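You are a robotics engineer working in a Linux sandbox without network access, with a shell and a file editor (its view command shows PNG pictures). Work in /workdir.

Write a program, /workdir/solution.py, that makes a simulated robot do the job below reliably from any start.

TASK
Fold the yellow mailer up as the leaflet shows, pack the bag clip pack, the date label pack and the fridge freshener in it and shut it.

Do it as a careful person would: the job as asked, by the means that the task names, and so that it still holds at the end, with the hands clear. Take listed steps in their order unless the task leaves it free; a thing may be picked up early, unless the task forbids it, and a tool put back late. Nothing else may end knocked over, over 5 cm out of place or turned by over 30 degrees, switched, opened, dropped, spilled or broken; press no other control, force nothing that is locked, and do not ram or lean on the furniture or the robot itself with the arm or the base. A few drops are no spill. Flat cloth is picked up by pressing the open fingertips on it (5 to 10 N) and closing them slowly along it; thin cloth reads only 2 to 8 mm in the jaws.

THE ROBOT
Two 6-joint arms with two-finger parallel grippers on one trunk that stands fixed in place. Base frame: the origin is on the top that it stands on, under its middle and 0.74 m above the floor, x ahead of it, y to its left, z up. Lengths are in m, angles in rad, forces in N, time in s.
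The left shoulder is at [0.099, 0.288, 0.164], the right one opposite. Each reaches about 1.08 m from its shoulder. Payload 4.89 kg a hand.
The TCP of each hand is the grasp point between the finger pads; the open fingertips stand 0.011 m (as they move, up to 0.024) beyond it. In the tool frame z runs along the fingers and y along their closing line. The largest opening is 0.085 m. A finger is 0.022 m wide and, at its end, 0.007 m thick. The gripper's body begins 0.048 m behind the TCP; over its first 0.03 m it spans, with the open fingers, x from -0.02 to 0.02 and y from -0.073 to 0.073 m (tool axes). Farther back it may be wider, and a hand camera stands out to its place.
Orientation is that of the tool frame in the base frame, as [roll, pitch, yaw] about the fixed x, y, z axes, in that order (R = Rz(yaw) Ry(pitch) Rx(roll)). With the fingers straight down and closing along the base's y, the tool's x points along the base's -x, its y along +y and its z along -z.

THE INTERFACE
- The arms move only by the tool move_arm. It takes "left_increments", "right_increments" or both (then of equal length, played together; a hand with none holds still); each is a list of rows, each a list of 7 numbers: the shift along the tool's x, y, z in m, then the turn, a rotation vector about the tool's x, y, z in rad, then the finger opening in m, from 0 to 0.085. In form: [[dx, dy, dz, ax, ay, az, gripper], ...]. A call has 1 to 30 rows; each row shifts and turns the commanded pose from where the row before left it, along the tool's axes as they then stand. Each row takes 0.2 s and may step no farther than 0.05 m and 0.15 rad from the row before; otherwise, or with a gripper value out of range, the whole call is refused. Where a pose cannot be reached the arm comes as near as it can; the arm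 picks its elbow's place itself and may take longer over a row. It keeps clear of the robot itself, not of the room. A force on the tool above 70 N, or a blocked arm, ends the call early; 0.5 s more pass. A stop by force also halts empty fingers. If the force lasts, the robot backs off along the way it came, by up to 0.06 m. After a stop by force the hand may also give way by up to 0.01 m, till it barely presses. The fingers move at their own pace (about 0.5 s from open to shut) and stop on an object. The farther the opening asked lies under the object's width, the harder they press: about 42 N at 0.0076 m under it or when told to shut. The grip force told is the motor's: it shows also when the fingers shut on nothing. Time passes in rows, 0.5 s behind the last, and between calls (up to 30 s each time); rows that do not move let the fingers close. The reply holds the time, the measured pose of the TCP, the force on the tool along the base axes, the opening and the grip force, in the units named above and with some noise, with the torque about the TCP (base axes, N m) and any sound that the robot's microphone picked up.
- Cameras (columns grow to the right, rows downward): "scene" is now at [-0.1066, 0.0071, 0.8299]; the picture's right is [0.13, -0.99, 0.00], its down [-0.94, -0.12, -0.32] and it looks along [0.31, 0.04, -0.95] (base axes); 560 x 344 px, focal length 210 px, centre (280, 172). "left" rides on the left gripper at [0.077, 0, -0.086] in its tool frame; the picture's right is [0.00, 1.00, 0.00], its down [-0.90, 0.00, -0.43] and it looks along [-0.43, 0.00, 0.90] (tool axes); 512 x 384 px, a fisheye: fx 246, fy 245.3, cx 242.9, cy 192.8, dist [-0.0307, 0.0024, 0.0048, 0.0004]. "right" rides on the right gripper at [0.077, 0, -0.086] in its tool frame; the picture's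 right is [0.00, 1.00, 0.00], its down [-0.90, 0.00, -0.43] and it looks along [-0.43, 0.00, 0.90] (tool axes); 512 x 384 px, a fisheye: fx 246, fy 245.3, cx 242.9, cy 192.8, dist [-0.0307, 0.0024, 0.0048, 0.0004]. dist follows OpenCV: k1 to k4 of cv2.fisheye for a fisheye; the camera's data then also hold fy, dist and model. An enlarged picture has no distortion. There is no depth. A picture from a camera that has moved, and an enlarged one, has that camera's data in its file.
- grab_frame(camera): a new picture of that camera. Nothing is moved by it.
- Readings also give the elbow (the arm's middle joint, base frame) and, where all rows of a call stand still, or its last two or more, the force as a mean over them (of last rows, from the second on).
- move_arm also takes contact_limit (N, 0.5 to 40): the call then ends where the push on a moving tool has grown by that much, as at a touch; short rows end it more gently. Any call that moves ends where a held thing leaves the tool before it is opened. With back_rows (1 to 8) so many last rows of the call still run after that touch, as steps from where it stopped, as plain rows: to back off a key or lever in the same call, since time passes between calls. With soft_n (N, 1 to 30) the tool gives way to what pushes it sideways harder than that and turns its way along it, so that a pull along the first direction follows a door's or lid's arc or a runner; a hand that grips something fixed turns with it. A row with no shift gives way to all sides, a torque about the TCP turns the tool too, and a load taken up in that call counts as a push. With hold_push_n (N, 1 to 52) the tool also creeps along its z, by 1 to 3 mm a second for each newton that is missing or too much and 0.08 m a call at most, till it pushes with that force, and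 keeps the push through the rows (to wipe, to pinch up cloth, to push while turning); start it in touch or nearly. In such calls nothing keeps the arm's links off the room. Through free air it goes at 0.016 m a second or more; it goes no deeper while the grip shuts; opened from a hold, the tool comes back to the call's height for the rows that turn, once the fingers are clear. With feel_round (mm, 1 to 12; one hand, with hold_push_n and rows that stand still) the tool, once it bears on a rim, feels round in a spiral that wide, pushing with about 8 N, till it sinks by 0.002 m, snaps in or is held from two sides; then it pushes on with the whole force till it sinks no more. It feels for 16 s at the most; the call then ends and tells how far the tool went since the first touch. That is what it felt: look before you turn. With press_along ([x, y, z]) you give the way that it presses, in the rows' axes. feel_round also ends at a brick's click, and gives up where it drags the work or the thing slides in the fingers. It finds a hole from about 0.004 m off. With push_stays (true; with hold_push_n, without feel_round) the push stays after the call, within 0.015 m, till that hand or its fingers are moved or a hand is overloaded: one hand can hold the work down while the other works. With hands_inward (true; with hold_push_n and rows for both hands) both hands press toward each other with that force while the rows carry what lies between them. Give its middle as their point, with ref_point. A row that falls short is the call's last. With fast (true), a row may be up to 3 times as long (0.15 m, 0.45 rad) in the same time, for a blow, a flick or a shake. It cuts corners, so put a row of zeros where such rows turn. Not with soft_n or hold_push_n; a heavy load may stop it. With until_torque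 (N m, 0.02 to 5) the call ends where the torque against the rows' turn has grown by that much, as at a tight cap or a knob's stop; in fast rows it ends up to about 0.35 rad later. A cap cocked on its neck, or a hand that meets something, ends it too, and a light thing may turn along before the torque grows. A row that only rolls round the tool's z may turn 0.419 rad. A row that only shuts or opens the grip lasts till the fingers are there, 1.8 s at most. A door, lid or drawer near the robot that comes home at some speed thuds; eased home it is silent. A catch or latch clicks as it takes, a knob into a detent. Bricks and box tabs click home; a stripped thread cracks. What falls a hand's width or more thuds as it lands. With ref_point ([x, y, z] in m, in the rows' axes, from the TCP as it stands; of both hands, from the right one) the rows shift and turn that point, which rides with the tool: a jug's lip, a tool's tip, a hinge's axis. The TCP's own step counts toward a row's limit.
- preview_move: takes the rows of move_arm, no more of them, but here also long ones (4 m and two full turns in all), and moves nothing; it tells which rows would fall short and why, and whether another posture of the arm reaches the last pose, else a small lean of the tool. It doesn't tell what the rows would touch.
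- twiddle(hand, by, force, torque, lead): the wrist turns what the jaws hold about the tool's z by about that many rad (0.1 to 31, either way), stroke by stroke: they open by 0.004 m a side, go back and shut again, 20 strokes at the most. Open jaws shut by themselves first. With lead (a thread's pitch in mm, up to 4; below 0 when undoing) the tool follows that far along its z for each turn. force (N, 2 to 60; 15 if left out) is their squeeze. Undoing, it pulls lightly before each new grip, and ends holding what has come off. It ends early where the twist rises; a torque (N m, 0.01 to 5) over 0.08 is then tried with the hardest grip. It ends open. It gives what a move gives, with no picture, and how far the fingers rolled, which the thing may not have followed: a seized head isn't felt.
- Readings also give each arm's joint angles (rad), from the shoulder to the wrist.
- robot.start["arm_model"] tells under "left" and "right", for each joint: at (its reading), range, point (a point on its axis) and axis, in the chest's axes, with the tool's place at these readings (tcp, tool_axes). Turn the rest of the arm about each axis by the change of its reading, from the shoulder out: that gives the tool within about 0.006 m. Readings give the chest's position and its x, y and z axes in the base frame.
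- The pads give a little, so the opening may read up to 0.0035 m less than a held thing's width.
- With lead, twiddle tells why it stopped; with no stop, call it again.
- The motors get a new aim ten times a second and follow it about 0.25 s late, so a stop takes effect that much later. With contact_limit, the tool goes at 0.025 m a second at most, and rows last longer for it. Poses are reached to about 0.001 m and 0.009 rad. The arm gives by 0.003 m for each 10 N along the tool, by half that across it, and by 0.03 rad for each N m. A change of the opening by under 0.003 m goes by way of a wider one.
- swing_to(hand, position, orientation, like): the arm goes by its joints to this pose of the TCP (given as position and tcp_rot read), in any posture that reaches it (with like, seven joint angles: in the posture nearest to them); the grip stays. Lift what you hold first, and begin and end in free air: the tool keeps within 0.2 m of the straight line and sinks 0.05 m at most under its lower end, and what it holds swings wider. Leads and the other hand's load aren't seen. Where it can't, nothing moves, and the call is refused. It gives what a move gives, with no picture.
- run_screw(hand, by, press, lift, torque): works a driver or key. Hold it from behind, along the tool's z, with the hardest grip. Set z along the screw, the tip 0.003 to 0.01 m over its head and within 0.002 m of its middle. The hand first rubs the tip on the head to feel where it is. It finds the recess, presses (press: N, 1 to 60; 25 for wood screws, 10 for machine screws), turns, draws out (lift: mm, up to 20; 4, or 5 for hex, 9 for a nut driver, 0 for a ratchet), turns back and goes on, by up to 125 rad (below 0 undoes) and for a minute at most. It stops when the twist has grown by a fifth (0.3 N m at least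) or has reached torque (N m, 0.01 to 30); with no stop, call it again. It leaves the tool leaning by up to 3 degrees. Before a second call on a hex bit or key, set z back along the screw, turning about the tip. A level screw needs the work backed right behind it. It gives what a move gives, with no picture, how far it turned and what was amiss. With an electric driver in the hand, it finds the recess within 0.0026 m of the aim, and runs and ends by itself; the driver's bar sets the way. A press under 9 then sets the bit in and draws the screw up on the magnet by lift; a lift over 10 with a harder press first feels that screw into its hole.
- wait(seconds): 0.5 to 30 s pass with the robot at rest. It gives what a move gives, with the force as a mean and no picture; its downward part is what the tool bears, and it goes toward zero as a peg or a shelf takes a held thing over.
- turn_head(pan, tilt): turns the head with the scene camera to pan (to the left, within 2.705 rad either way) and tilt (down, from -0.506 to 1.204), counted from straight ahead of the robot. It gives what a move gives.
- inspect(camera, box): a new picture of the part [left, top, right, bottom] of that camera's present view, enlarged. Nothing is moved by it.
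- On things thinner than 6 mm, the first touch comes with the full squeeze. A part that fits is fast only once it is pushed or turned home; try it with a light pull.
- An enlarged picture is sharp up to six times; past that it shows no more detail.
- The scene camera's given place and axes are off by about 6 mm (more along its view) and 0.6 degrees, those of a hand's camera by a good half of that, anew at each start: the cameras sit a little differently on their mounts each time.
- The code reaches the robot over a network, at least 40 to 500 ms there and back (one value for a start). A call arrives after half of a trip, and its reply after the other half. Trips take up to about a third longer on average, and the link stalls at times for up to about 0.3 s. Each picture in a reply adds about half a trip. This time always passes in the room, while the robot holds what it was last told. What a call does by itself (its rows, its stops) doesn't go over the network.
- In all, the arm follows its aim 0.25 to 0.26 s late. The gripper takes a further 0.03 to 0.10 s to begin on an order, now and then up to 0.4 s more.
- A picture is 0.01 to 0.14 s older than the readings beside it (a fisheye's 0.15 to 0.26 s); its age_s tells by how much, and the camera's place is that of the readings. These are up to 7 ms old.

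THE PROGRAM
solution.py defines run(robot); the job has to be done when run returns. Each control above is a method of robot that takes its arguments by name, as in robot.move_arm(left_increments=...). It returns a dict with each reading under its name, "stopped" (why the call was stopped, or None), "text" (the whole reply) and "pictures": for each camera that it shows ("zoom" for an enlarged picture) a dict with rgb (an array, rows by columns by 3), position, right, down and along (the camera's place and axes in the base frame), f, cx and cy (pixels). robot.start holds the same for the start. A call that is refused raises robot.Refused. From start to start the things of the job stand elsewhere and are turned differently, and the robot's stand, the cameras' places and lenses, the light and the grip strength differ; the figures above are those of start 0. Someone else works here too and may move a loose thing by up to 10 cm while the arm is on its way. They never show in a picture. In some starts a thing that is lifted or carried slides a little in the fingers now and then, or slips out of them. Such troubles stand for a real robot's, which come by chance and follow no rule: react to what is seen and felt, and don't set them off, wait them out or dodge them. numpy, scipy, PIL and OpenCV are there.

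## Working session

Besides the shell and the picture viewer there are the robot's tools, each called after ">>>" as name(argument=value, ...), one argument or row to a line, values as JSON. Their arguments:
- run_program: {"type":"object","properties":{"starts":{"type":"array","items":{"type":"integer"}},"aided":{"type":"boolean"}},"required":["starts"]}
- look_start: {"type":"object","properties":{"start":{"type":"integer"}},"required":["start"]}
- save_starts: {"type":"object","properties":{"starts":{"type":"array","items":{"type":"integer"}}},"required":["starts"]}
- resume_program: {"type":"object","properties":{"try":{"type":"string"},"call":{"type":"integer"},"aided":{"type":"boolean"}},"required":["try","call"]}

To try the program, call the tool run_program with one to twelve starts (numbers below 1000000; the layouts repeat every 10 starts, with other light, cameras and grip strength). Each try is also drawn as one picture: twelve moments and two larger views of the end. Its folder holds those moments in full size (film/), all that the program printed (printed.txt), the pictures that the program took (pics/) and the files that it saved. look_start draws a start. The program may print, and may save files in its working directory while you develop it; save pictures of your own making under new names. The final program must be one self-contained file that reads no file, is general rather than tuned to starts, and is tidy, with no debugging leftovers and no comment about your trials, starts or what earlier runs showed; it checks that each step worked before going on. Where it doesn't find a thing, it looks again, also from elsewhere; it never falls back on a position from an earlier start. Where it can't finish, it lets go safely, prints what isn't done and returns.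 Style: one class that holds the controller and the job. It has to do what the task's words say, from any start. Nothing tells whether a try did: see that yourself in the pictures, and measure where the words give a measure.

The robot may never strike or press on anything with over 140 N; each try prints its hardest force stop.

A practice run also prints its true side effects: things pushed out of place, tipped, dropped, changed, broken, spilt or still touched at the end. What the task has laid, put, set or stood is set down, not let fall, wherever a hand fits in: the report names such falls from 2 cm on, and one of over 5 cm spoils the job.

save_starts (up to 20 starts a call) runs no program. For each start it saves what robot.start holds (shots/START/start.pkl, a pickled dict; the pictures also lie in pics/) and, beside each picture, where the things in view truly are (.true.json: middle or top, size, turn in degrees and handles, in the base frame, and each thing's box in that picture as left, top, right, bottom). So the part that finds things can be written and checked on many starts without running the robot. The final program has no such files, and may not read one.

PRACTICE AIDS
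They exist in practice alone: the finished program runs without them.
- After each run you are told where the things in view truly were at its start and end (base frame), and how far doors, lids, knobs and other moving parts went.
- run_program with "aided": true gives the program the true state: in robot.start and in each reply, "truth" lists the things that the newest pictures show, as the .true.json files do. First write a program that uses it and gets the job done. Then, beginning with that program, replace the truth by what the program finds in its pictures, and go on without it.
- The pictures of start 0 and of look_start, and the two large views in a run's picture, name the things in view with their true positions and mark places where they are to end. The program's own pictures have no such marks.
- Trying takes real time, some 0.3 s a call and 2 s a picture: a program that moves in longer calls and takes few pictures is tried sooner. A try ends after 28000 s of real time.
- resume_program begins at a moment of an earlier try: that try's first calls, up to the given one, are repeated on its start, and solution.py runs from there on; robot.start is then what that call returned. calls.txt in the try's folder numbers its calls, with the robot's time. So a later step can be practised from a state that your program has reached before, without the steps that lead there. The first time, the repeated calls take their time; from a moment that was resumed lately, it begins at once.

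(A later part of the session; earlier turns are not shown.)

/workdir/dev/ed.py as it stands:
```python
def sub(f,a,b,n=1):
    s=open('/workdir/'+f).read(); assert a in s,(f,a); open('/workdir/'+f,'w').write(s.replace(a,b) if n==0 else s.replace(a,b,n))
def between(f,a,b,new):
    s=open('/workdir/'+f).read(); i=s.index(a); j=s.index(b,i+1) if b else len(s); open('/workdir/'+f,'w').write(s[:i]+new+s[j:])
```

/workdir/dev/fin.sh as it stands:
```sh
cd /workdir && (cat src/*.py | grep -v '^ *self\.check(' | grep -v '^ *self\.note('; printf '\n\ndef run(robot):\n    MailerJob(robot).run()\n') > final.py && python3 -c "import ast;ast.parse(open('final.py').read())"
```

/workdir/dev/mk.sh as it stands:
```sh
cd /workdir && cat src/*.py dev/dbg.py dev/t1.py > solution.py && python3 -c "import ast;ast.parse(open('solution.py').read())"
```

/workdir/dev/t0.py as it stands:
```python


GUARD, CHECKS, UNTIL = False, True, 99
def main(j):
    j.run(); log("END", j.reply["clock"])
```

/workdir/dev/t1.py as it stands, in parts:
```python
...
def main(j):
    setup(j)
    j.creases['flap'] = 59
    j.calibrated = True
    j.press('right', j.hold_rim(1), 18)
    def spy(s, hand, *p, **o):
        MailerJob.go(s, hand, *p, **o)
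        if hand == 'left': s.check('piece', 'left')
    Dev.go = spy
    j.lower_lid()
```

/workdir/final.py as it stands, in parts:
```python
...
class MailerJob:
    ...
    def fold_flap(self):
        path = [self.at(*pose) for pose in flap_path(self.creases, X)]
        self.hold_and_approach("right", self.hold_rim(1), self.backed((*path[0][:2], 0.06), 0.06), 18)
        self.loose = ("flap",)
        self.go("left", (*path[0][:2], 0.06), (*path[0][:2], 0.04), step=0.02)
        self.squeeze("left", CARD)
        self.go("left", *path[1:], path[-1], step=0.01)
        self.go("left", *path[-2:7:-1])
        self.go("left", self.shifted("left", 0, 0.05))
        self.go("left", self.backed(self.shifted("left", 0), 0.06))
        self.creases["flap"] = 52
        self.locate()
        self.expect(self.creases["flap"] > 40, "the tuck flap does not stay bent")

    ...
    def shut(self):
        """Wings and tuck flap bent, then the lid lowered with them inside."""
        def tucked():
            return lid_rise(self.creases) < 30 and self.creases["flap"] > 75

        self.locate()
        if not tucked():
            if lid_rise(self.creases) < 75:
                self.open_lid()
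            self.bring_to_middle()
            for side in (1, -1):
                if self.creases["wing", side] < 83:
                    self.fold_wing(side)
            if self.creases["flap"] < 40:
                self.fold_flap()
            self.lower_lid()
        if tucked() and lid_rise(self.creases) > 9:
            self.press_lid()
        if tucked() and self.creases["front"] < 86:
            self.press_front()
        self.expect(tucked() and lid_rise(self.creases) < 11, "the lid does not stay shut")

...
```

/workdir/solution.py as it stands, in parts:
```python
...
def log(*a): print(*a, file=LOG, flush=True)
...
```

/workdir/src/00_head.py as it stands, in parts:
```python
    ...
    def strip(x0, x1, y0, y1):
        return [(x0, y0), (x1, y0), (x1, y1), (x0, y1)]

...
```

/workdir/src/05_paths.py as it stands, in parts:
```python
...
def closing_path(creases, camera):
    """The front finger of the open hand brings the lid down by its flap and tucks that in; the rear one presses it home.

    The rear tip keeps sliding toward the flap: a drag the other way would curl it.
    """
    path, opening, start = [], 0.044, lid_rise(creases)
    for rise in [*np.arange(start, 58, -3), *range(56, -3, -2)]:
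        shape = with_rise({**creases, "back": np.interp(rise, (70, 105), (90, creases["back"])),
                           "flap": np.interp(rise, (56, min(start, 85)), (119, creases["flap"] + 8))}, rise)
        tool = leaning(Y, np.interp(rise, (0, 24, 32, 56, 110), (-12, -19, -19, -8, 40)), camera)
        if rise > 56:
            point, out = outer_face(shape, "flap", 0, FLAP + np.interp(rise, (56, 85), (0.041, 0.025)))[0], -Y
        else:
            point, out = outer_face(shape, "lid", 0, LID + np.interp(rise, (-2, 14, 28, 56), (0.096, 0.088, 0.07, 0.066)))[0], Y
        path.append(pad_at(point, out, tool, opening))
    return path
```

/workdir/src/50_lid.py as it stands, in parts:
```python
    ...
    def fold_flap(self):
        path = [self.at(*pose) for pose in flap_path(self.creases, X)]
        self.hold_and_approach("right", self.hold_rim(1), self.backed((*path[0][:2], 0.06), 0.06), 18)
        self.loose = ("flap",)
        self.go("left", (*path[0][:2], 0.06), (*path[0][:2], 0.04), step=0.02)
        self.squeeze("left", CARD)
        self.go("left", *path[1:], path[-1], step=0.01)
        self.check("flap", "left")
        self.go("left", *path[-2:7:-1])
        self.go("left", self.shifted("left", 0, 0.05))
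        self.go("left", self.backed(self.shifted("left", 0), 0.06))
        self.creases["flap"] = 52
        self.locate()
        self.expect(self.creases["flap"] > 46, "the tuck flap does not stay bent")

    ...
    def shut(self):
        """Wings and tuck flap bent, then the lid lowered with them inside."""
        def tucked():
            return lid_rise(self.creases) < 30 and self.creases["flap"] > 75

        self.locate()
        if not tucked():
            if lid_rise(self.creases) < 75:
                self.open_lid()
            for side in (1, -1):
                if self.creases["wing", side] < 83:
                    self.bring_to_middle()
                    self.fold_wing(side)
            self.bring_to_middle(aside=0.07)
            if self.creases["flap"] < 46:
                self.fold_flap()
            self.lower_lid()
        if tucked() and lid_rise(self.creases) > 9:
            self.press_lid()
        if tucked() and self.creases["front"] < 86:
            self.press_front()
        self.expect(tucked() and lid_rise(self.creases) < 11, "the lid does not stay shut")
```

```bash
cd /workdir && cut -c1-130 runs/103_start98797/log.txt
```

```text
  TRUTH begin M[0. 0. 2.]/-90.0/t0 Rtop=80 flap=49 Rwin=89 Rinn=99 Rout=90 Rbe=90 lid=-7 front=90 Lwin=88 back=83 Ltop=82 Linn=97
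[  0.21    0.007 -90.   ]
950.0 press r [105 -14  71] e [-1.   0.1  3.5] F [2 1 7] w50.9/2N  
950.7 bear_down r [106 -14  70] e [-0.9 -0.1  6.6] F [ 0  0 16] w51.5/4N  
952.1 spy l [  0 112 215] e [-0.1 -0.1  0.2] F [0 0 0] w44.9 H[ 0  0 16] 
  TRUTH piece M[0. 0. 2.]/-90.0/t0 Rtop=80 Rout=90 Rinn=99 flap=49 Rbe=90 Rwin=89 lid=-7 front=90 back=83 Lwin=88 Ltop=82 Linn=97
954.4 spy l [ -1  69 187] e [-1.2 -0.7  2.3] F [1 1 1] w44.9 H[ 0 -1 16] 
  TRUTH piece M[0. 0. 2.]/-90.0/t0 Rtop=80 flap=55 Rout=90 Rinn=99 Rwin=89 Rbe=90 lid=6 Lwin=88 front=90 back=83 Ltop=82 Lbe=90
955.9 spy l [  0  43 183] e [-0.5  0.7  0.8] F [1 0 1] w44.9 H[ 1 -1 15] 
  TRUTH piece M[0. 0. 2.]/-90.0/t0 Rtop=80 flap=58 Rwin=89 Rout=90 Rinn=99 Rbe=90 lid=17 Lwin=88 front=90 back=84 Ltop=82 Lbe=90
957.5 spy l [ -1  12 164] e [-0.7  0.4  0.6] F [0 0 4] w45.1 H[ 1 -2 16] 
  TRUTH piece M[0. 0. 2.]/-90.0/t0 Rtop=80 flap=76 Rwin=89 Rout=90 Rinn=99 lid=30 Rbe=90 Lwin=88 front=90 back=86 Ltop=82 Linn=97
959.0 spy l [  0  -3 138] e [-0.2 -1.6  0.5] F [ 1 -3  6] w45.4/2N H[ 1  0 16] 
  TRUTH piece M[0. 0. 2.]/-90.0/t0 Rtop=80 Rwin=89 flap=98 lid=45 Rout=90 Rinn=99 Rbe=90 Lwin=88 Ltop=82 front=90 back=86 Linn=97
960.7 spy l [  1  -7 122] e [ 0.6 -0.1  1.4] F [-1 -3  4] w45.4/2N H[ 0 -1 16] 
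  TRUTH piece M[0. 0. 2.]/-90.0/t0 Rtop=80 Rwin=89 flap=108 lid=54 Rout=90 Rinn=99 Rbe=90 Lwin=88 front=90 Ltop=82 back=84 Linn=97
962.6 spy l [ -1 -15 115] e [-0.6 -0.9  1.1] F [ 1 -3  3] w44.5 H[ 1 -1 16] 
  TRUTH piece M[0. 1. 2.]/-90.0/t0 Rtop=80 Rwin=89 flap=104 lid=56 Rout=90 Rinn=99 Rbe=90 front=90 Lwin=88 Ltop=82 back=85 Linn=97
964.1 spy l [  0 -20 106] e [0.1 0.8 0.5] F [ 0 -1  4] w45.8/3N H[ 0  0 16] 
  TRUTH piece M[0. 1. 2.]/-90.0/t0 Rtop=80 flap=102 Rwin=89 lid=61 Rout=90 Rinn=99 Rbe=90 front=90 Lwin=89 Ltop=82 back=85 Linn=97
967.0 spy r [105 -14  71] e [-0.  -0.2  4.5] F [ 1 -1 12] w50.1/2N  
967.8 spy r [105 -14  71] e [0.2 0.1 5.6] F [ 0 -2 15] w50.4/3N  
   (going on)
968.6 spy l [  0 -27 100] e [0.3 1.6 1.3] F [2 1 2] w44.9/2N H[ 0 -2 16] 
968.6 spy l [  0 -27 100] e [0.3 1.6 1.3] F [2 1 2] w44.9/2N H[ 0 -2 16] 
  TRUTH piece M[-1.  2.  2.]/-90.0/t0 Rtop=80 Rwin=89 flap=98 lid=64 Rout=90 Rinn=99 Rfe=90 Rbe=90 front=83 Lwin=89 Ltop=82 back=8
970.0 spy l [ -1 -44  93] e [-0.6 -1.4 -0.7] F [0 2 2] w44.4 H[ 0 -1 14] 
  TRUTH piece M[-1.  2.  2.]/-90.0/t0 Rtop=80 Rwin=89 flap=100 Rout=90 Rinn=99 Rfe=90 lid=71 Rbe=90 front=83 Lwin=89 Ltop=81 Lfe=9
971.5 spy l [  0 -53  84] e [-0.1 -0.4  0.3] F [1 1 2] w44.4 H[ 0 -2 15] 
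  TRUTH piece M[-1.  2.  2.]/-90.0/t0 Rtop=80 Rwin=89 flap=97 Rout=90 Rinn=99 Rfe=90 lid=78 front=83 Rbe=90 Lwin=89 Ltop=81 Lfe=90
973.0 spy l [  1 -58  72] e [ 1.   0.  -0.5] F [0 2 3] w44.4 H[ 0 -1 15] 
  TRUTH piece M[-1.  2.  2.]/-90.0/t0 Rtop=80 flap=92 Rwin=89 Rout=90 front=83 Rinn=99 Rfe=90 lid=86 Rbe=90 Lfe=90 Ltop=81 Lwin=89
974.0 spy l [  0 -60  67] e [0.2 0.5 1. ] F [1 1 1] w44.4 H[ 1 -2 14] 
  TRUTH piece M[-1.  2.  2.]/-90.0/t0 Rtop=80 flap=90 front=83 Rwin=89 Rout=90 Rinn=99 Rfe=90 lid=90 Rbe=90 Lfe=90 Ltop=81 Lwin=89
974.9 spy l [  0 -60  66] e [-0.   0.4  0.2] F [0 1 2] w44.4 H[ 1 -2 15] 
  TRUTH piece M[-1.  2.  2.]/-90.0/t0 Rtop=80 flap=89 front=83 Rwin=89 Rout=90 Rfe=90 Rinn=99 lid=90 Rbe=90 Lfe=90 Ltop=81 Lwin=89
  TRUTH closing M[-1.  2.  2.]/-90.0/t0 Rtop=80 flap=89 front=83 Rwin=89 Rout=90 Rfe=90 Rinn=99 lid=90 Rbe=90 Lfe=90 Ltop=81 Lwin=
980.2 spy l [ -1 -60 166] e [-0.9  1.  -0.6] F [0 0 1] w43.7 H[ 0 -1 16] 
  TRUTH piece M[-1.  2.  2.]/-89.0/t0 Rtop=80 Rwin=89 Rout=90 Rfe=90 Rinn=99 Rbe=90 lid=90 flap=89 front=83 back=91 Ltop=81 Lfe=90
981.1 release r [105 -15  73] e [-0.2 -0.6  0.6] F [ 0 -1  0] w55.2  
982.2 spy r [105 -17 174] e [-0.8 -2.1  1.2] F [-1  0  0] w55.2  
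  LOOK 1 locate clock 982.2 pics 3 cpu 1 share 0.76 lid~0.5 flap~0.4 err [ 1.4 -2.1  0.3] lid-6
  TRUTH locate M[-2. -1.  2.]/-90.0/t0 Rtop=80 lid=90 flap=89 front=83 Rwin=89 Rfe=90 Rinn=99 Rout=90 Ltop=81 Rbe=90 Lfe=90 Lwin=8
```

```bash
cd /workdir && python3 - <<'EOF'
import re
for r in ('099','103','101'):
    print('==',r)
    for l in open(f'runs/{r}_start98797/log.txt'):
        if 'TRUTH' in l: print('     ', re.findall(r'(?:flap|lid|back|front)=-?\d+', l))
        elif ' l [' in l: print(l.strip()[:90])
EOF
cat runs/099_start98797/solution.py | tail -22; grep -n "^FLAP\|^LID\|^FLAP_END\|^HALF_\|^WALL\|^PAD\|^TIP" src/00_head.py; grep -n "def tips_short" -A4 src/00_head.py;  grep -n "def leaning" -A6 src/00_head.py
```

```text
== 099
      ['flap=49', 'lid=-7', 'front=90', 'back=83']
953.6 main l [ -1  72 190] e [-1.3  0.1  1.8] F [0 0 0] w44.7 H[ 0  0 17]
      ['flap=53', 'lid=4', 'front=90', 'back=83']
955.2 main l [ -1  44 187] e [-0.8  0.9  1.2] F [1 1 0] w44.7 H[ 0 -2 16]
      ['flap=58', 'lid=15', 'front=90', 'back=83']
956.9 main l [  0  11 167] e [ 0.4 -0.1  0.6] F [ 1 -1  2] w45.1 H[ 0 -1 16]
      ['flap=75', 'lid=26', 'front=90', 'back=87']
958.5 main l [  0  -3 138] e [ 0.2 -0.8  0.3] F [ 1 -2  5] w45.8/2N H[ 0 -2 17]
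      ['flap=101', 'lid=41', 'front=90', 'back=87']
960.8 main l [  1  -6 120] e [ 1.   0.8 -0.8] F [-1 -1  4] w46.4/4N H[ 1 -1 16]
      ['flap=116', 'lid=43', 'front=90', 'back=87']
962.3 main l [  1 -14 114] e [ 1.  -0.5  0.1] F [3 0 3] w44.1/3N H[ 0  0 16]
      ['flap=116', 'lid=46', 'front=90', 'back=91']
963.9 main l [  1 -21 105] e [ 0.9 -0.5 -0.5] F [2 0 3] w44.1/4N H[-1 -1 16]
      ['flap=114', 'lid=54', 'front=90', 'back=91']
968.0 main l [  1 -27  99] e [1.1 1.2 0.2] F [2 0 3] w44.1 H[ 1 -2 15]
968.0 main l [  1 -27  99] e [1.1 1.2 0.2] F [2 0 3] w44.1 H[ 1 -2 15]
      ['flap=108', 'lid=60', 'front=90', 'back=91']
969.6 main l [  0 -42  93] e [-0.5 -0.   0.2] F [1 0 1] w44.1 H[ 0 -2 15]
      ['flap=105', 'lid=69', 'front=90', 'back=91']
971.2 main l [  0 -53  84] e [-0.5 -0.3 -0.4] F [0 0 2] w44.1 H[ 0 -3 16]
      ['flap=100', 'lid=78', 'front=90', 'back=91']
972.8 main l [  1 -59  72] e [ 0.9 -0.2 -0.3] F [1 1 1] w44.1 H[ 1 -2 15]
      ['flap=93', 'front=89', 'lid=86', 'back=91']
973.9 main l [  0 -60  67] e [-0.1  0.1  0.3] F [0 0 2] w44.1 H[ 0 -2 15]
      ['flap=89', 'front=89', 'lid=90', 'back=91']
979.1 main l [  1 -59 165] e [ 0.5  2.1 -1. ] F [0 0 0] w44.2 H[ 1 -3 15]
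      ['lid=90', 'flap=89', 'front=89', 'back=91']
== 103
      ['flap=49', 'lid=-7', 'front=90', 'back=83']
952.1 spy l [  0 112 215] e [-0.1 -0.1  0.2] F [0 0 0] w44.9 H[ 0  0 16]
      ['flap=49', 'lid=-7', 'front=90', 'back=83']
954.4 spy l [ -1  69 187] e [-1.2 -0.7  2.3] F [1 1 1] w44.9 H[ 0 -1 16]
      ['flap=55', 'lid=6', 'front=90', 'back=83']
955.9 spy l [  0  43 183] e [-0.5  0.7  0.8] F [1 0 1] w44.9 H[ 1 -1 15]
      ['flap=58', 'lid=17', 'front=90', 'back=84']
957.5 spy l [ -1  12 164] e [-0.7  0.4  0.6] F [0 0 4] w45.1 H[ 1 -2 16]
      ['flap=76', 'lid=30', 'front=90', 'back=86']
959.0 spy l [  0  -3 138] e [-0.2 -1.6  0.5] F [ 1 -3  6] w45.4/2N H[ 1  0 16]
      ['flap=98', 'lid=45', 'front=90', 'back=86']
960.7 spy l [  1  -7 122] e [ 0.6 -0.1  1.4] F [-1 -3  4] w45.4/2N H[ 0 -1 16]
      ['flap=108', 'lid=54', 'front=90', 'back=84']
962.6 spy l [ -1 -15 115] e [-0.6 -0.9  1.1] F [ 1 -3  3] w44.5 H[ 1 -1 16]
      ['flap=104', 'lid=56', 'front=90', 'back=85']
964.1 spy l [  0 -20 106] e [0.1 0.8 0.5] F [ 0 -1  4] w45.8/3N H[ 0  0 16]
      ['flap=102', 'lid=61', 'front=90', 'back=85']
968.6 spy l [  0 -27 100] e [0.3 1.6 1.3] F [2 1 2] w44.9/2N H[ 0 -2 16]
968.6 spy l [  0 -27 100] e [0.3 1.6 1.3] F [2 1 2] w44.9/2N H[ 0 -2 16]
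      ['flap=98', 'lid=64', 'front=83', 'back=89']
970.0 spy l [ -1 -44  93] e [-0.6 -1.4 -0.7] F [0 2 2] w44.4 H[ 0 -1 14]
      ['flap=100', 'lid=71', 'front=83']
971.5 spy l [  0 -53  84] e [-0.1 -0.4  0.3] F [1 1 2] w44.4 H[ 0 -2 15]
      ['flap=97', 'lid=78', 'front=83']
973.0 spy l [  1 -58  72] e [ 1.   0.  -0.5] F [0 2 3] w44.4 H[ 0 -1 15]
      ['flap=92', 'front=83', 'lid=86']
974.0 spy l [  0 -60  67] e [0.2 0.5 1. ] F [1 1 1] w44.4 H[ 1 -2 14]
      ['flap=90', 'front=83', 'lid=90']
974.9 spy l [  0 -60  66] e [-0.   0.4  0.2] F [0 1 2] w44.4 H[ 1 -2 15]
      ['flap=89', 'front=83', 'lid=90']
      ['flap=89', 'front=83', 'lid=90']
980.2 spy l [ -1 -60 166] e [-0.9  1.  -0.6] F [0 0 1] w43.7 H[ 0 -1 16]
      ['lid=90', 'flap=89', 'front=83', 'back=91']
      ['lid=90', 'flap=89', 'front=83']
== 101
      ['flap=49', 'lid=-7', 'front=90', 'back=83']
954.5 main l [ -2  13 168] e [-2.4  0.8  4. ] F [ 0 -1  4] w45.4 H[ 0  0 17]
      ['flap=72', 'lid=27', 'front=90', 'back=87']
956.0 main l [ -2  -4 142] e [-1.7 -2.7  5.3] F [ 0 -3  5] w45.4/3N H[ 0  0 16]
      ['flap=94', 'lid=41', 'front=90', 'back=88']
957.8 main l [ -1  -8 126] e [-1.5 -1.5  5.5] F [-1 -3  4] w45.4/2N H[ 0  0 15]
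      ['flap=109', 'lid=48', 'front=90', 'back=88']
959.9 main l [ -2 -16 117] e [-1.9 -1.9  3.5] F [ 0 -2  2] w44.4 H[ 1 -1 16]
      ['flap=109', 'lid=48', 'front=90', 'back=89']
961.5 main l [ -2 -20 109] e [-2.2  0.   3.5] F [1 0 2] w45.1/4N H[ 0  0 15]
      ['flap=108', 'lid=53', 'front=90', 'back=90']
GUARD, CHECKS, UNTIL = False, True, 99
def setup(j):
    j.truth_room()
    j.overview = j.view('scene')
    T = j.truth('scene', 'left', 'right')
    j.place = np.array([0.2105, 0.008, -90.0])
    if 'yellow mailer' in T: j.place = j.true_place(T)
    j.creases.update(front=89, back=85, lid=-8, flap=50)
    for s in (1, -1):
        j.creases.update({('outer', s): 90, ('top', s): 82, ('inner', s): 98, ('front ear', s): 89, ('back ear', s): 90, ('wing', s): 87})
    for n, t in T.items():
        if 'now' in t: j.creases[crease_key(n)] = t['now']
    j.locked = [1, -1]; j.packed = list(PACKS)
    j.show(T, 'begin'); log(j.place)
def main(j):
    setup(j)
    path = [j.at(*pose) for pose in closing_path(j.creases, -X)]
    log('start vs hand', j.loc(j.backed(path[0], 0.04)[0]), j.loc(j.aim['left'][0]))
    j.press('right', j.hold_rim(1), 18)
    for i in range(0, len(path), 4):
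        j.go('left', *path[i:i + 4], step=0.01); j.check('close %d' % i, 'left', 'right')
    j.go("left", j.shifted("left", 0.02 * UP), j.shifted("left", 0.10 * UP), step=0.005); j.check('end', 'left', 'right')
23:TIP = 0.0243
24:PAD = (0.011, 0.0075)
43:HALF_X, HALF_Y, WALL = 0.103, 0.0565, 0.073
44:WALL_TOP, INNER, SIDE_END = 0.1762, 0.183, 0.2535
46:LID, FLAP, FLAP_END = 0.1296, 0.2389, 0.305
139:def tips_short(opening):
140-    """How far the tips stand back from their shut place as the jaws open."""
141-    return 0.0567 - np.sqrt(0.057 ** 2 - (opening / 2 - 0.006) ** 2)
142-
143-
129:def leaning(toward, degrees, camera):
130-    """Fingers down and the camera on one side; then the hand leans over toward another."""
131-    return turn(unit(cross(UP, toward)), degrees) @ axes(-UP, camera)
132-
133-
134-def tip_on(point, normal, tool):
135-    """Where the shut tips are when their edge or corner touches a face at this point."""
```

```bash
cd /workdir && cat > dev/e1.py <<'EOF'
from ed import *
sub('src/05_paths.py', '''np.interp(rise, (56, 85), (0.041, 0.025))''', '''np.interp(rise, (56, 85), (0.041, 0.033))''')
EOF
(cd dev && python3 e1.py) && sh dev/mk.sh; cat > dev/cl.py <<'EOF'
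import re,sys,glob
for r in sys.argv[1:]:
    print('==',r); o=''
    for l in open(glob.glob(f'/workdir/runs/{r}_start*/log.txt')[0]):
        if 'TRUTH' in l:
            d=dict(re.findall(r' (flap|lid|back|front)=(-?\d+)', l)); b=int(d.get('back',89))
            print('%-70s'%o, 'rise',180-b-int(d.get('lid',0)), 'flap',d.get('flap'),'back',d.get('back'),'front',d.get('front')); o=''
        elif ' l [' in l: o=l.strip()[:66]
        elif 'FAIL' in l or 'LOOK' in l: print(l.strip()[:200])
EOF
```

```text
(no output)
```

>>> resume_program(
  try="097_start98797",
  call=601,
  aided=true,
)

```text
start 98797: the program ran to its end; ended at 984 s after 46 calls; force stops 0; side effects: none; picture: runs/104_start98797/film.png
truly, at the start (base frame, m): yellow mailer middle [0.038, -0.175, 0.002], turned -93.0 degrees; bag clip pack middle [0.198, 0.066, 0.009], turned -108.0 degrees; yellow mailer inside top [0.042, -0.175, 0.003], turned -93.0 degrees; date label pack middle [0.177, 0.257, 0.008], turned 135.0 degrees; fridge freshener middle [-0.013, -0.657, 0.009], turned -106.0 degrees; mailer leaflet middle [0.343, -0.623, 0.133], turned -104.0 degrees; yellow mailer tuck flap middle [0.309, -0.191, 0.002], turned to -0.0 degrees (shut 90.0, open 0.0); yellow mailer right lid wing middle [0.214, -0.305, 0.002], turned to 0.0 degrees (shut 90.0, open 0.0); yellow mailer left lid wing middle [0.228, -0.067, 0.002], turned to 0.0 degrees (shut 90.0, open 0.0); yellow mailer lid middle [0.222, -0.186, 0.002], turned to -0.0 degrees (shut 90.0, open 0.0); yellow mailer right back ear middle [0.122, -0.305, 0.002], turned to 0.0 degrees (shut 90.0, open 0.0); yellow mailer left back ear middle [0.137, -0.055, 0.002], turned to 0.0 degrees (shut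 90.0, open 0.0)
truly, at the end (base frame, m): yellow mailer right wall top middle [0.21, -0.092, 0.075], turned to 80.1 degrees (shut 90.0, open 0.0); yellow mailer lid middle [0.21, 0.008, 0.073], turned to 90.6 degrees (shut 90.0, open 0.0); yellow mailer tuck flap middle [0.155, 0.008, 0.038], turned to 88.9 degrees (shut 90.0, open 0.0); yellow mailer front wall middle [0.151, 0.008, 0.038], turned to 86.9 degrees (shut 90.0, open 0.0); yellow mailer right lid wing middle [0.212, -0.084, 0.046], turned to 89.2 degrees (shut 90.0, open 0.0); yellow mailer right inner wall middle [0.21, -0.088, 0.04], turned to 99.3 degrees (shut 90.0, open 0.0); yellow mailer right outer wall middle [0.21, -0.095, 0.038], turned to 89.7 degrees (shut 90.0, open 0.0); yellow mailer right front ear middle [0.177, -0.092, 0.038], turned to 89.5 degrees (shut 90.0, open 0.0); yellow mailer left wall top middle [0.208, 0.108, 0.075], turned to 82.0 degrees (shut 90.0, open 0.0); yellow mailer left lid wing middle [0.21, 0.101, 0.046], turned to 89.2 degrees (shut 90.0, open 0.0); yellow mailer left front ear middle [0.175, 0.108, 0.038], turned to 89.5 degrees (shut 90.0, open 0.0); yellow mailer left inner wall middle [0.208, 0.105, 0.04], turned to 97.4 degrees (shut 90.0, open 0.0); yellow mailer back wall middle [0.265, 0.009, 0.038], turned to 91.0 degrees (shut 90.0, open 0.0); yellow mailer left outer wall middle [0.208, 0.112, 0.038], turned to 89.7 degrees (shut 90.0, open 0.0)
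truly, parts that move: yellow mailer tuck flap turns from 90 (shut) to 0 (open) degrees: -0 at the start, -0 to 113.3 on the way, 88.9 at the end; yellow mailer right lid wing turns from 90 (shut) to 0 (open) degrees: 0 at the start, 0 to 89.3 on the way, 89.2 at the end; yellow mailer left lid wing turns from 90 (shut) to 0 (open) degrees: 0 at the start, 0 to 89.2 on the way, 89.2 at the end; yellow mailer lid turns from 90 (shut) to 0 (open) degrees: -0 at the start, -7.3 to 90.7 on the way, 90.6 at the end; yellow mailer right back ear turns from 90 (shut) to 0 (open) degrees: 0 at the start, 0 to 90 on the way, 89.5 at the end; yellow mailer left back ear turns from 90 (shut) to 0 (open) degrees: 0 at the start, 0 to 89.5 on the way, 89.5 at the end; yellow mailer right wall top turns from 90 (shut) to 0 (open) degrees: 80.3 at the start, 80.1 to 80.3 on the way, 80.1 at the end; yellow mailer right inner wall turns from 90 (shut) to 0 (open) degrees: 99.1 at the start, 99.1 to 99.3 on the way, 99.3 at the end
```

```bash
cd /workdir && python3 dev/cl.py 104
```

```text
== 104
                                                                       rise 104 flap 49 back 83 front 90
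953.1 spy l [ -1 104 221] e [-1.2 -1.4  0.5] F [0 1 0] w44.9 H[ 0      rise 104 flap 49 back 83 front 90
955.2 spy l [ -1  65 190] e [-1.   2.   1.1] F [1 1 0] w44.9 H[ 2      rise 92 flap 57 back 83 front 90
956.6 spy l [  0  33 184] e [ 0.  -1.3  0.2] F [0 1 0] w44.9 H[ 1      rise 78 flap 60 back 84 front 90
958.1 spy l [  0   9 163] e [0.1 0.8 0.8] F [ 1 -1  2] w45.2 H[ 2      rise 66 flap 80 back 86 front 90
959.6 spy l [  0  -3 137] e [ 0.1 -1.   0.3] F [ 0 -4  5] w45.8/2N     rise 52 flap 100 back 86 front 90
961.8 spy l [  0  -6 123] e [0.  1.  1.8] F [-1 -1  3] w44.7/4N H[     rise 49 flap 113 back 86 front 90
963.2 spy l [  0 -14 115] e [ 0.3 -0.5  1.1] F [-1 -2  4] w44.3/3N     rise 42 flap 111 back 88 front 90
964.7 spy l [  0 -20 107] e [-0.1 -0.   1.1] F [0 0 4] w44.3/4N H[     rise 35 flap 109 back 89 front 90
969.0 spy l [  0 -28  99] e [0.  0.4 0.6] F [-1  3  2] w45.2/2N H[     rise 28 flap 106 back 91 front 88
970.5 spy l [ -1 -43  93] e [-1.1 -0.4  0.1] F [0 2 1] w44.9 H[ 1      rise 22 flap 103 back None front 87
972.0 spy l [  1 -52  84] e [0.9 0.2 0.1] F [0 1 1] w44.9 H[ 1 -3      rise 13 flap 99 back None front 87
973.4 spy l [  0 -57  74] e [0.2 1.  1. ] F [0 2 1] w44.9 H[ 1 -3      rise 5 flap 94 back None front 87
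974.5 spy l [ -1 -61  67] e [-0.6  0.   0.5] F [-1  0  1] w44.9 H[     rise 1 flap 90 back None front 87
975.4 spy l [ -1 -61  66] e [-0.7  0.  -0.4] F [0 0 1] w44.9 H[ 0      rise 0 flap 89 back None front 87
                                                                       rise 0 flap 89 back None front 87
980.5 spy l [ -2 -61 165] e [-1.  -0.7 -0.9] F [0 0 1] w44.3 H[ 1      rise -2 flap 89 back 91 front 87
LOOK 1 locate clock 983.2 pics 3 cpu 1 share 0.65 lid~0.5 flap~2.9 err [ 0.7 -1.6 -0.3] lid-7 flap-7
                                                                       rise 0 flap 89 back None front 87
```

```bash
cd /workdir && cat > dev/e1.py <<'EOF'
from ed import *
sub('src/05_paths.py', '''(0.041, 0.033))''', '''(0.041, 0.035))''')
sub('dev/t1.py', "['flap'] = 59", "['flap'] = 43")
EOF
(cd dev && python3 e1.py) && sh dev/mk.sh
```

```text
(no output)
```

>>> resume_program(
  try="097_start98797",
  call=601,
  aided=true,
)

```text
start 98797: the program ran to its end; ended at 982 s after 45 calls; force stops 0; side effects: none; picture: runs/105_start98797/film.png
truly, at the start (base frame, m): yellow mailer middle [0.038, -0.175, 0.002], turned -93.0 degrees; bag clip pack middle [0.198, 0.066, 0.009], turned -108.0 degrees; yellow mailer inside top [0.042, -0.175, 0.003], turned -93.0 degrees; date label pack middle [0.177, 0.257, 0.008], turned 135.0 degrees; fridge freshener middle [-0.013, -0.657, 0.009], turned -106.0 degrees; mailer leaflet middle [0.343, -0.623, 0.133], turned -104.0 degrees; yellow mailer tuck flap middle [0.309, -0.191, 0.002], turned to -0.0 degrees (shut 90.0, open 0.0); yellow mailer right lid wing middle [0.214, -0.305, 0.002], turned to 0.0 degrees (shut 90.0, open 0.0); yellow mailer left lid wing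 middle [0.228, -0.067, 0.002], turned to 0.0 degrees (shut 90.0, open 0.0); yellow mailer lid middle [0.222, -0.186, 0.002], turned to -0.0 degrees (shut 90.0, open 0.0); yellow mailer right back ear middle [0.122, -0.305, 0.002], turned to 0.0 degrees (shut 90.0, open 0.0); yellow mailer left back ear middle [0.137, -0.055, 0.002], turned to 0.0 degrees (shut 90.0, open 0.0)
truly, at the end (base frame, m): yellow mailer right wall top middle [0.211, -0.093, 0.075], turned to 80.2 degrees (shut 90.0, open 0.0); yellow mailer lid middle [0.21, 0.008, 0.073], turned to 90.2 degrees (shut 90.0, open 0.0); yellow mailer tuck flap middle [0.156, 0.007, 0.039], turned to 89.4 degrees (shut 90.0, open 0.0); yellow mailer front wall middle [0.152, 0.007, 0.038], turned to 87.8 degrees (shut 90.0, open 0.0); yellow mailer right lid wing middle [0.212, -0.085, 0.046], turned to 89.2 degrees (shut 90.0, open 0.0); yellow mailer right inner wall middle [0.211, -0.089, 0.04], turned to 99.2 degrees (shut 90.0, open 0.0); yellow mailer right outer wall middle [0.211, -0.096, 0.038], turned to 89.7 degrees (shut 90.0, open 0.0); yellow mailer right front ear middle [0.178, -0.093, 0.038], turned to 89.5 degrees (shut 90.0, open 0.0); yellow mailer left wall top middle [0.209, 0.108, 0.075], turned to 82.0 degrees (shut 90.0, open 0.0); yellow mailer left inner wall middle [0.209, 0.104, 0.04], turned to 97.4 degrees (shut 90.0, open 0.0); yellow mailer left outer wall middle [0.209, 0.111, 0.038], turned to 89.7 degrees (shut 90.0, open 0.0); yellow mailer back wall middle [0.266, 0.008, 0.038], turned to 91.0 degrees (shut 90.0, open 0.0)
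truly, parts that move: yellow mailer tuck flap turns from 90 (shut) to 0 (open) degrees: -0 at the start, -0 to 115.3 on the way, 89.4 at the end; yellow mailer right lid wing turns from 90 (shut) to 0 (open) degrees: 0 at the start, 0 to 89.2 on the way, 89.2 at the end; yellow mailer left lid wing turns from 90 (shut) to 0 (open) degrees: 0 at the start, 0 to 89.2 on the way, 89.2 at the end; yellow mailer lid turns from 90 (shut) to 0 (open) degrees: -0 at the start, -7.3 to 90.4 on the way, 90.2 at the end; yellow mailer right back ear turns from 90 (shut) to 0 (open) degrees: 0 at the start, 0 to 90 on the way, 89.5 at the end; yellow mailer left back ear turns from 90 (shut) to 0 (open) degrees: 0 at the start, 0 to 89.5 on the way, 89.5 at the end; yellow mailer right wall top turns from 90 (shut) to 0 (open) degrees: 80.3 at the start, 80.2 to 80.3 on the way, 80.2 at the end; yellow mailer right inner wall turns from 90 (shut) to 0 (open) degrees: 99.1 at the start, 99.1 to 99.2 on the way, 99.2 at the end
```

```bash
cd /workdir && python3 dev/cl.py 105
```

```text
== 105
                                                                       rise 104 flap 49 back 83 front 90
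953.0 spy l [  0 110 228] e [-0.2 -0.8  0.2] F [0 1 0] w44.9 H[ 1      rise 104 flap 49 back 83 front 90
955.1 spy l [ -2  68 198] e [-2.3  0.7  0.9] F [0 1 0] w44.9 H[ 0      rise 95 flap 53 back 83 front 90
956.6 spy l [  1  36 193] e [ 0.7 -0.6  0.2] F [-1  1  0] w44.9 H[     rise 82 flap 57 back 83 front 90
958.8 spy l [  1   7 169] e [0.6 1.1 1.8] F [0 1 2] w43.5 H[ 2  0      rise 69 flap 77 back 87 front 90
960.4 spy l [  0  -4 137] e [ 0.4 -0.3  0.4] F [ 0 -1  5] w45.0/2N     rise 57 flap 104 back 87 front 90
962.1 spy l [  0  -7 122] e [-0.3 -0.6  1. ] F [ 0 -1  4] w45.7/3N     rise 51 flap 115 back 88 front 90
963.6 spy l [  0 -14 115] e [-0.1  0.1  1.3] F [-1 -2  5] w45.7/4N     rise 44 flap 114 back 90 front 90
965.1 spy l [  0 -21 107] e [-0.  -0.5  1.6] F [0 0 2] w46.1/4N H[     rise 37 flap 111 back 91 front 90
968.3 spy l [  0 -27 100] e [0.3 1.4 0.9] F [0 3 2] w45.1/2N H[ 0      rise 29 flap 106 back 91 front 88
969.8 spy l [  0 -43  93] e [-0.2 -0.8 -0.2] F [0 2 2] w45.1 H[ 1      rise 21 flap 103 back None front 88
971.3 spy l [  0 -53  84] e [-0.5 -0.1  0.3] F [0 1 2] w44.3 H[ 0      rise 13 flap 99 back None front 88
972.7 spy l [  0 -58  73] e [0.5 0.3 0.6] F [0 0 1] w44.3 H[ 0 -2      rise 5 flap 93 back None front 88
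973.8 spy l [  0 -61  66] e [ 0.4 -0.  -0. ] F [0 0 2] w44.3 H[ 1      rise 1 flap 89 back None front 88
974.7 spy l [  0 -61  67] e [-0.2 -0.1  0.3] F [-1  0  1] w44.3 H[     rise 1 flap 89 back None front 88
                                                                       rise 1 flap 89 back None front 88
979.6 spy l [ -1 -62 165] e [-0.9 -0.8 -1.8] F [ 0 -1  1] w44.1 H[     rise -1 flap 89 back 91 front 88
LOOK 1 locate clock 981.7 pics 3 cpu 2 share 0.69 lid~0.5 flap~1.8 err [ 0.2 -2.9 -0.3] lid-7 flap-4
                                                                       rise 1 flap 89 back None front 88
```

```bash
cd /workdir && cat > dev/e1.py <<'EOF'
from ed import *
sub('src/05_paths.py', '''(0.041, 0.035))''', '''(0.041, 0.034))''')
sub('src/05_paths.py', '''(119, creases["flap"] + 8))''', '''(119, min(creases["flap"], 52) + 7))''')
sub('src/50_lid.py', '''self.creases["flap"] > 46''', '''self.creases["flap"] > 40''')
sub('src/50_lid.py', '''self.creases["flap"] < 46''', '''self.creases["flap"] < 40''')
EOF
(cd dev && python3 e1.py) && cp dev/t0.py dev/t1.py && sh dev/fin.sh && diff final_097.py final.py; cp final.py solution.py; cp final.py final_106.py; python3 -m pyflakes final.py 2>&1 | head
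```

```text
388,389c388,389
<     for angle in np.linspace(0, 105, 16):
<         point, normal, along = outer_face({**creases, "flap": angle, "lid": creases["lid"] - 0.15 * angle}, "flap", 0, FLAP + 0.03)
---
>     for angle, back in np.linspace((max(0, creases["flap"]), 0), (105, 16), 16):
>         point, normal, along = outer_face({**creases, "flap": angle, "lid": creases["lid"] - back}, "flap", 0, FLAP + 0.03)
402c402
<                            "flap": np.interp(rise, (56, min(start, 85)), (119, creases["flap"] + 8))}, rise)
---
>                            "flap": np.interp(rise, (56, min(start, 85)), (119, min(creases["flap"], 52) + 7))}, rise)
405c405
<             point, out = outer_face(shape, "flap", 0, FLAP + np.interp(rise, (56, 85), (0.041, 0.025)))[0], -Y
---
>             point, out = outer_face(shape, "flap", 0, FLAP + np.interp(rise, (56, 85), (0.041, 0.034)))[0], -Y
1986,1987c1986,1989
<     def bring_to_middle(self):
<         self.bring_to(FOR_LID - (np.clip(0.615 - self.walls[1], 0, 0.04), 0, 0), 0.02)
---
>     def bring_to_middle(self, aside=0.0):
>         """A near wall keeps the box close to the mast. aside: how far it then stands to the left, for a wrist to pass the mast."""
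>         nearer = np.clip(0.615 - self.walls[1], 0, 0.04)
>         self.bring_to(FOR_LID + (-nearer, aside * (nearer > 0.01), 0), 0.02)
2062c2064,2068
<         self.go("left", *path, path[-1], step=0.01)
---
>         # At each halt the aim is taken anew, for the flap has only a few millimetres to spare behind the front wall.
>         for first in range(0, len(path), 4):
>             self.go("left", *path[first:first + 4], step=0.01)
>             self.take_aim("left")
>         self.go("left", path[-1])
2117d2122
<             self.bring_to_middle()
2119a2125
>                     self.bring_to_middle()
2120a2127
>             self.bring_to_middle(aside=0.07)
python3.13: No module named pyflakes
```

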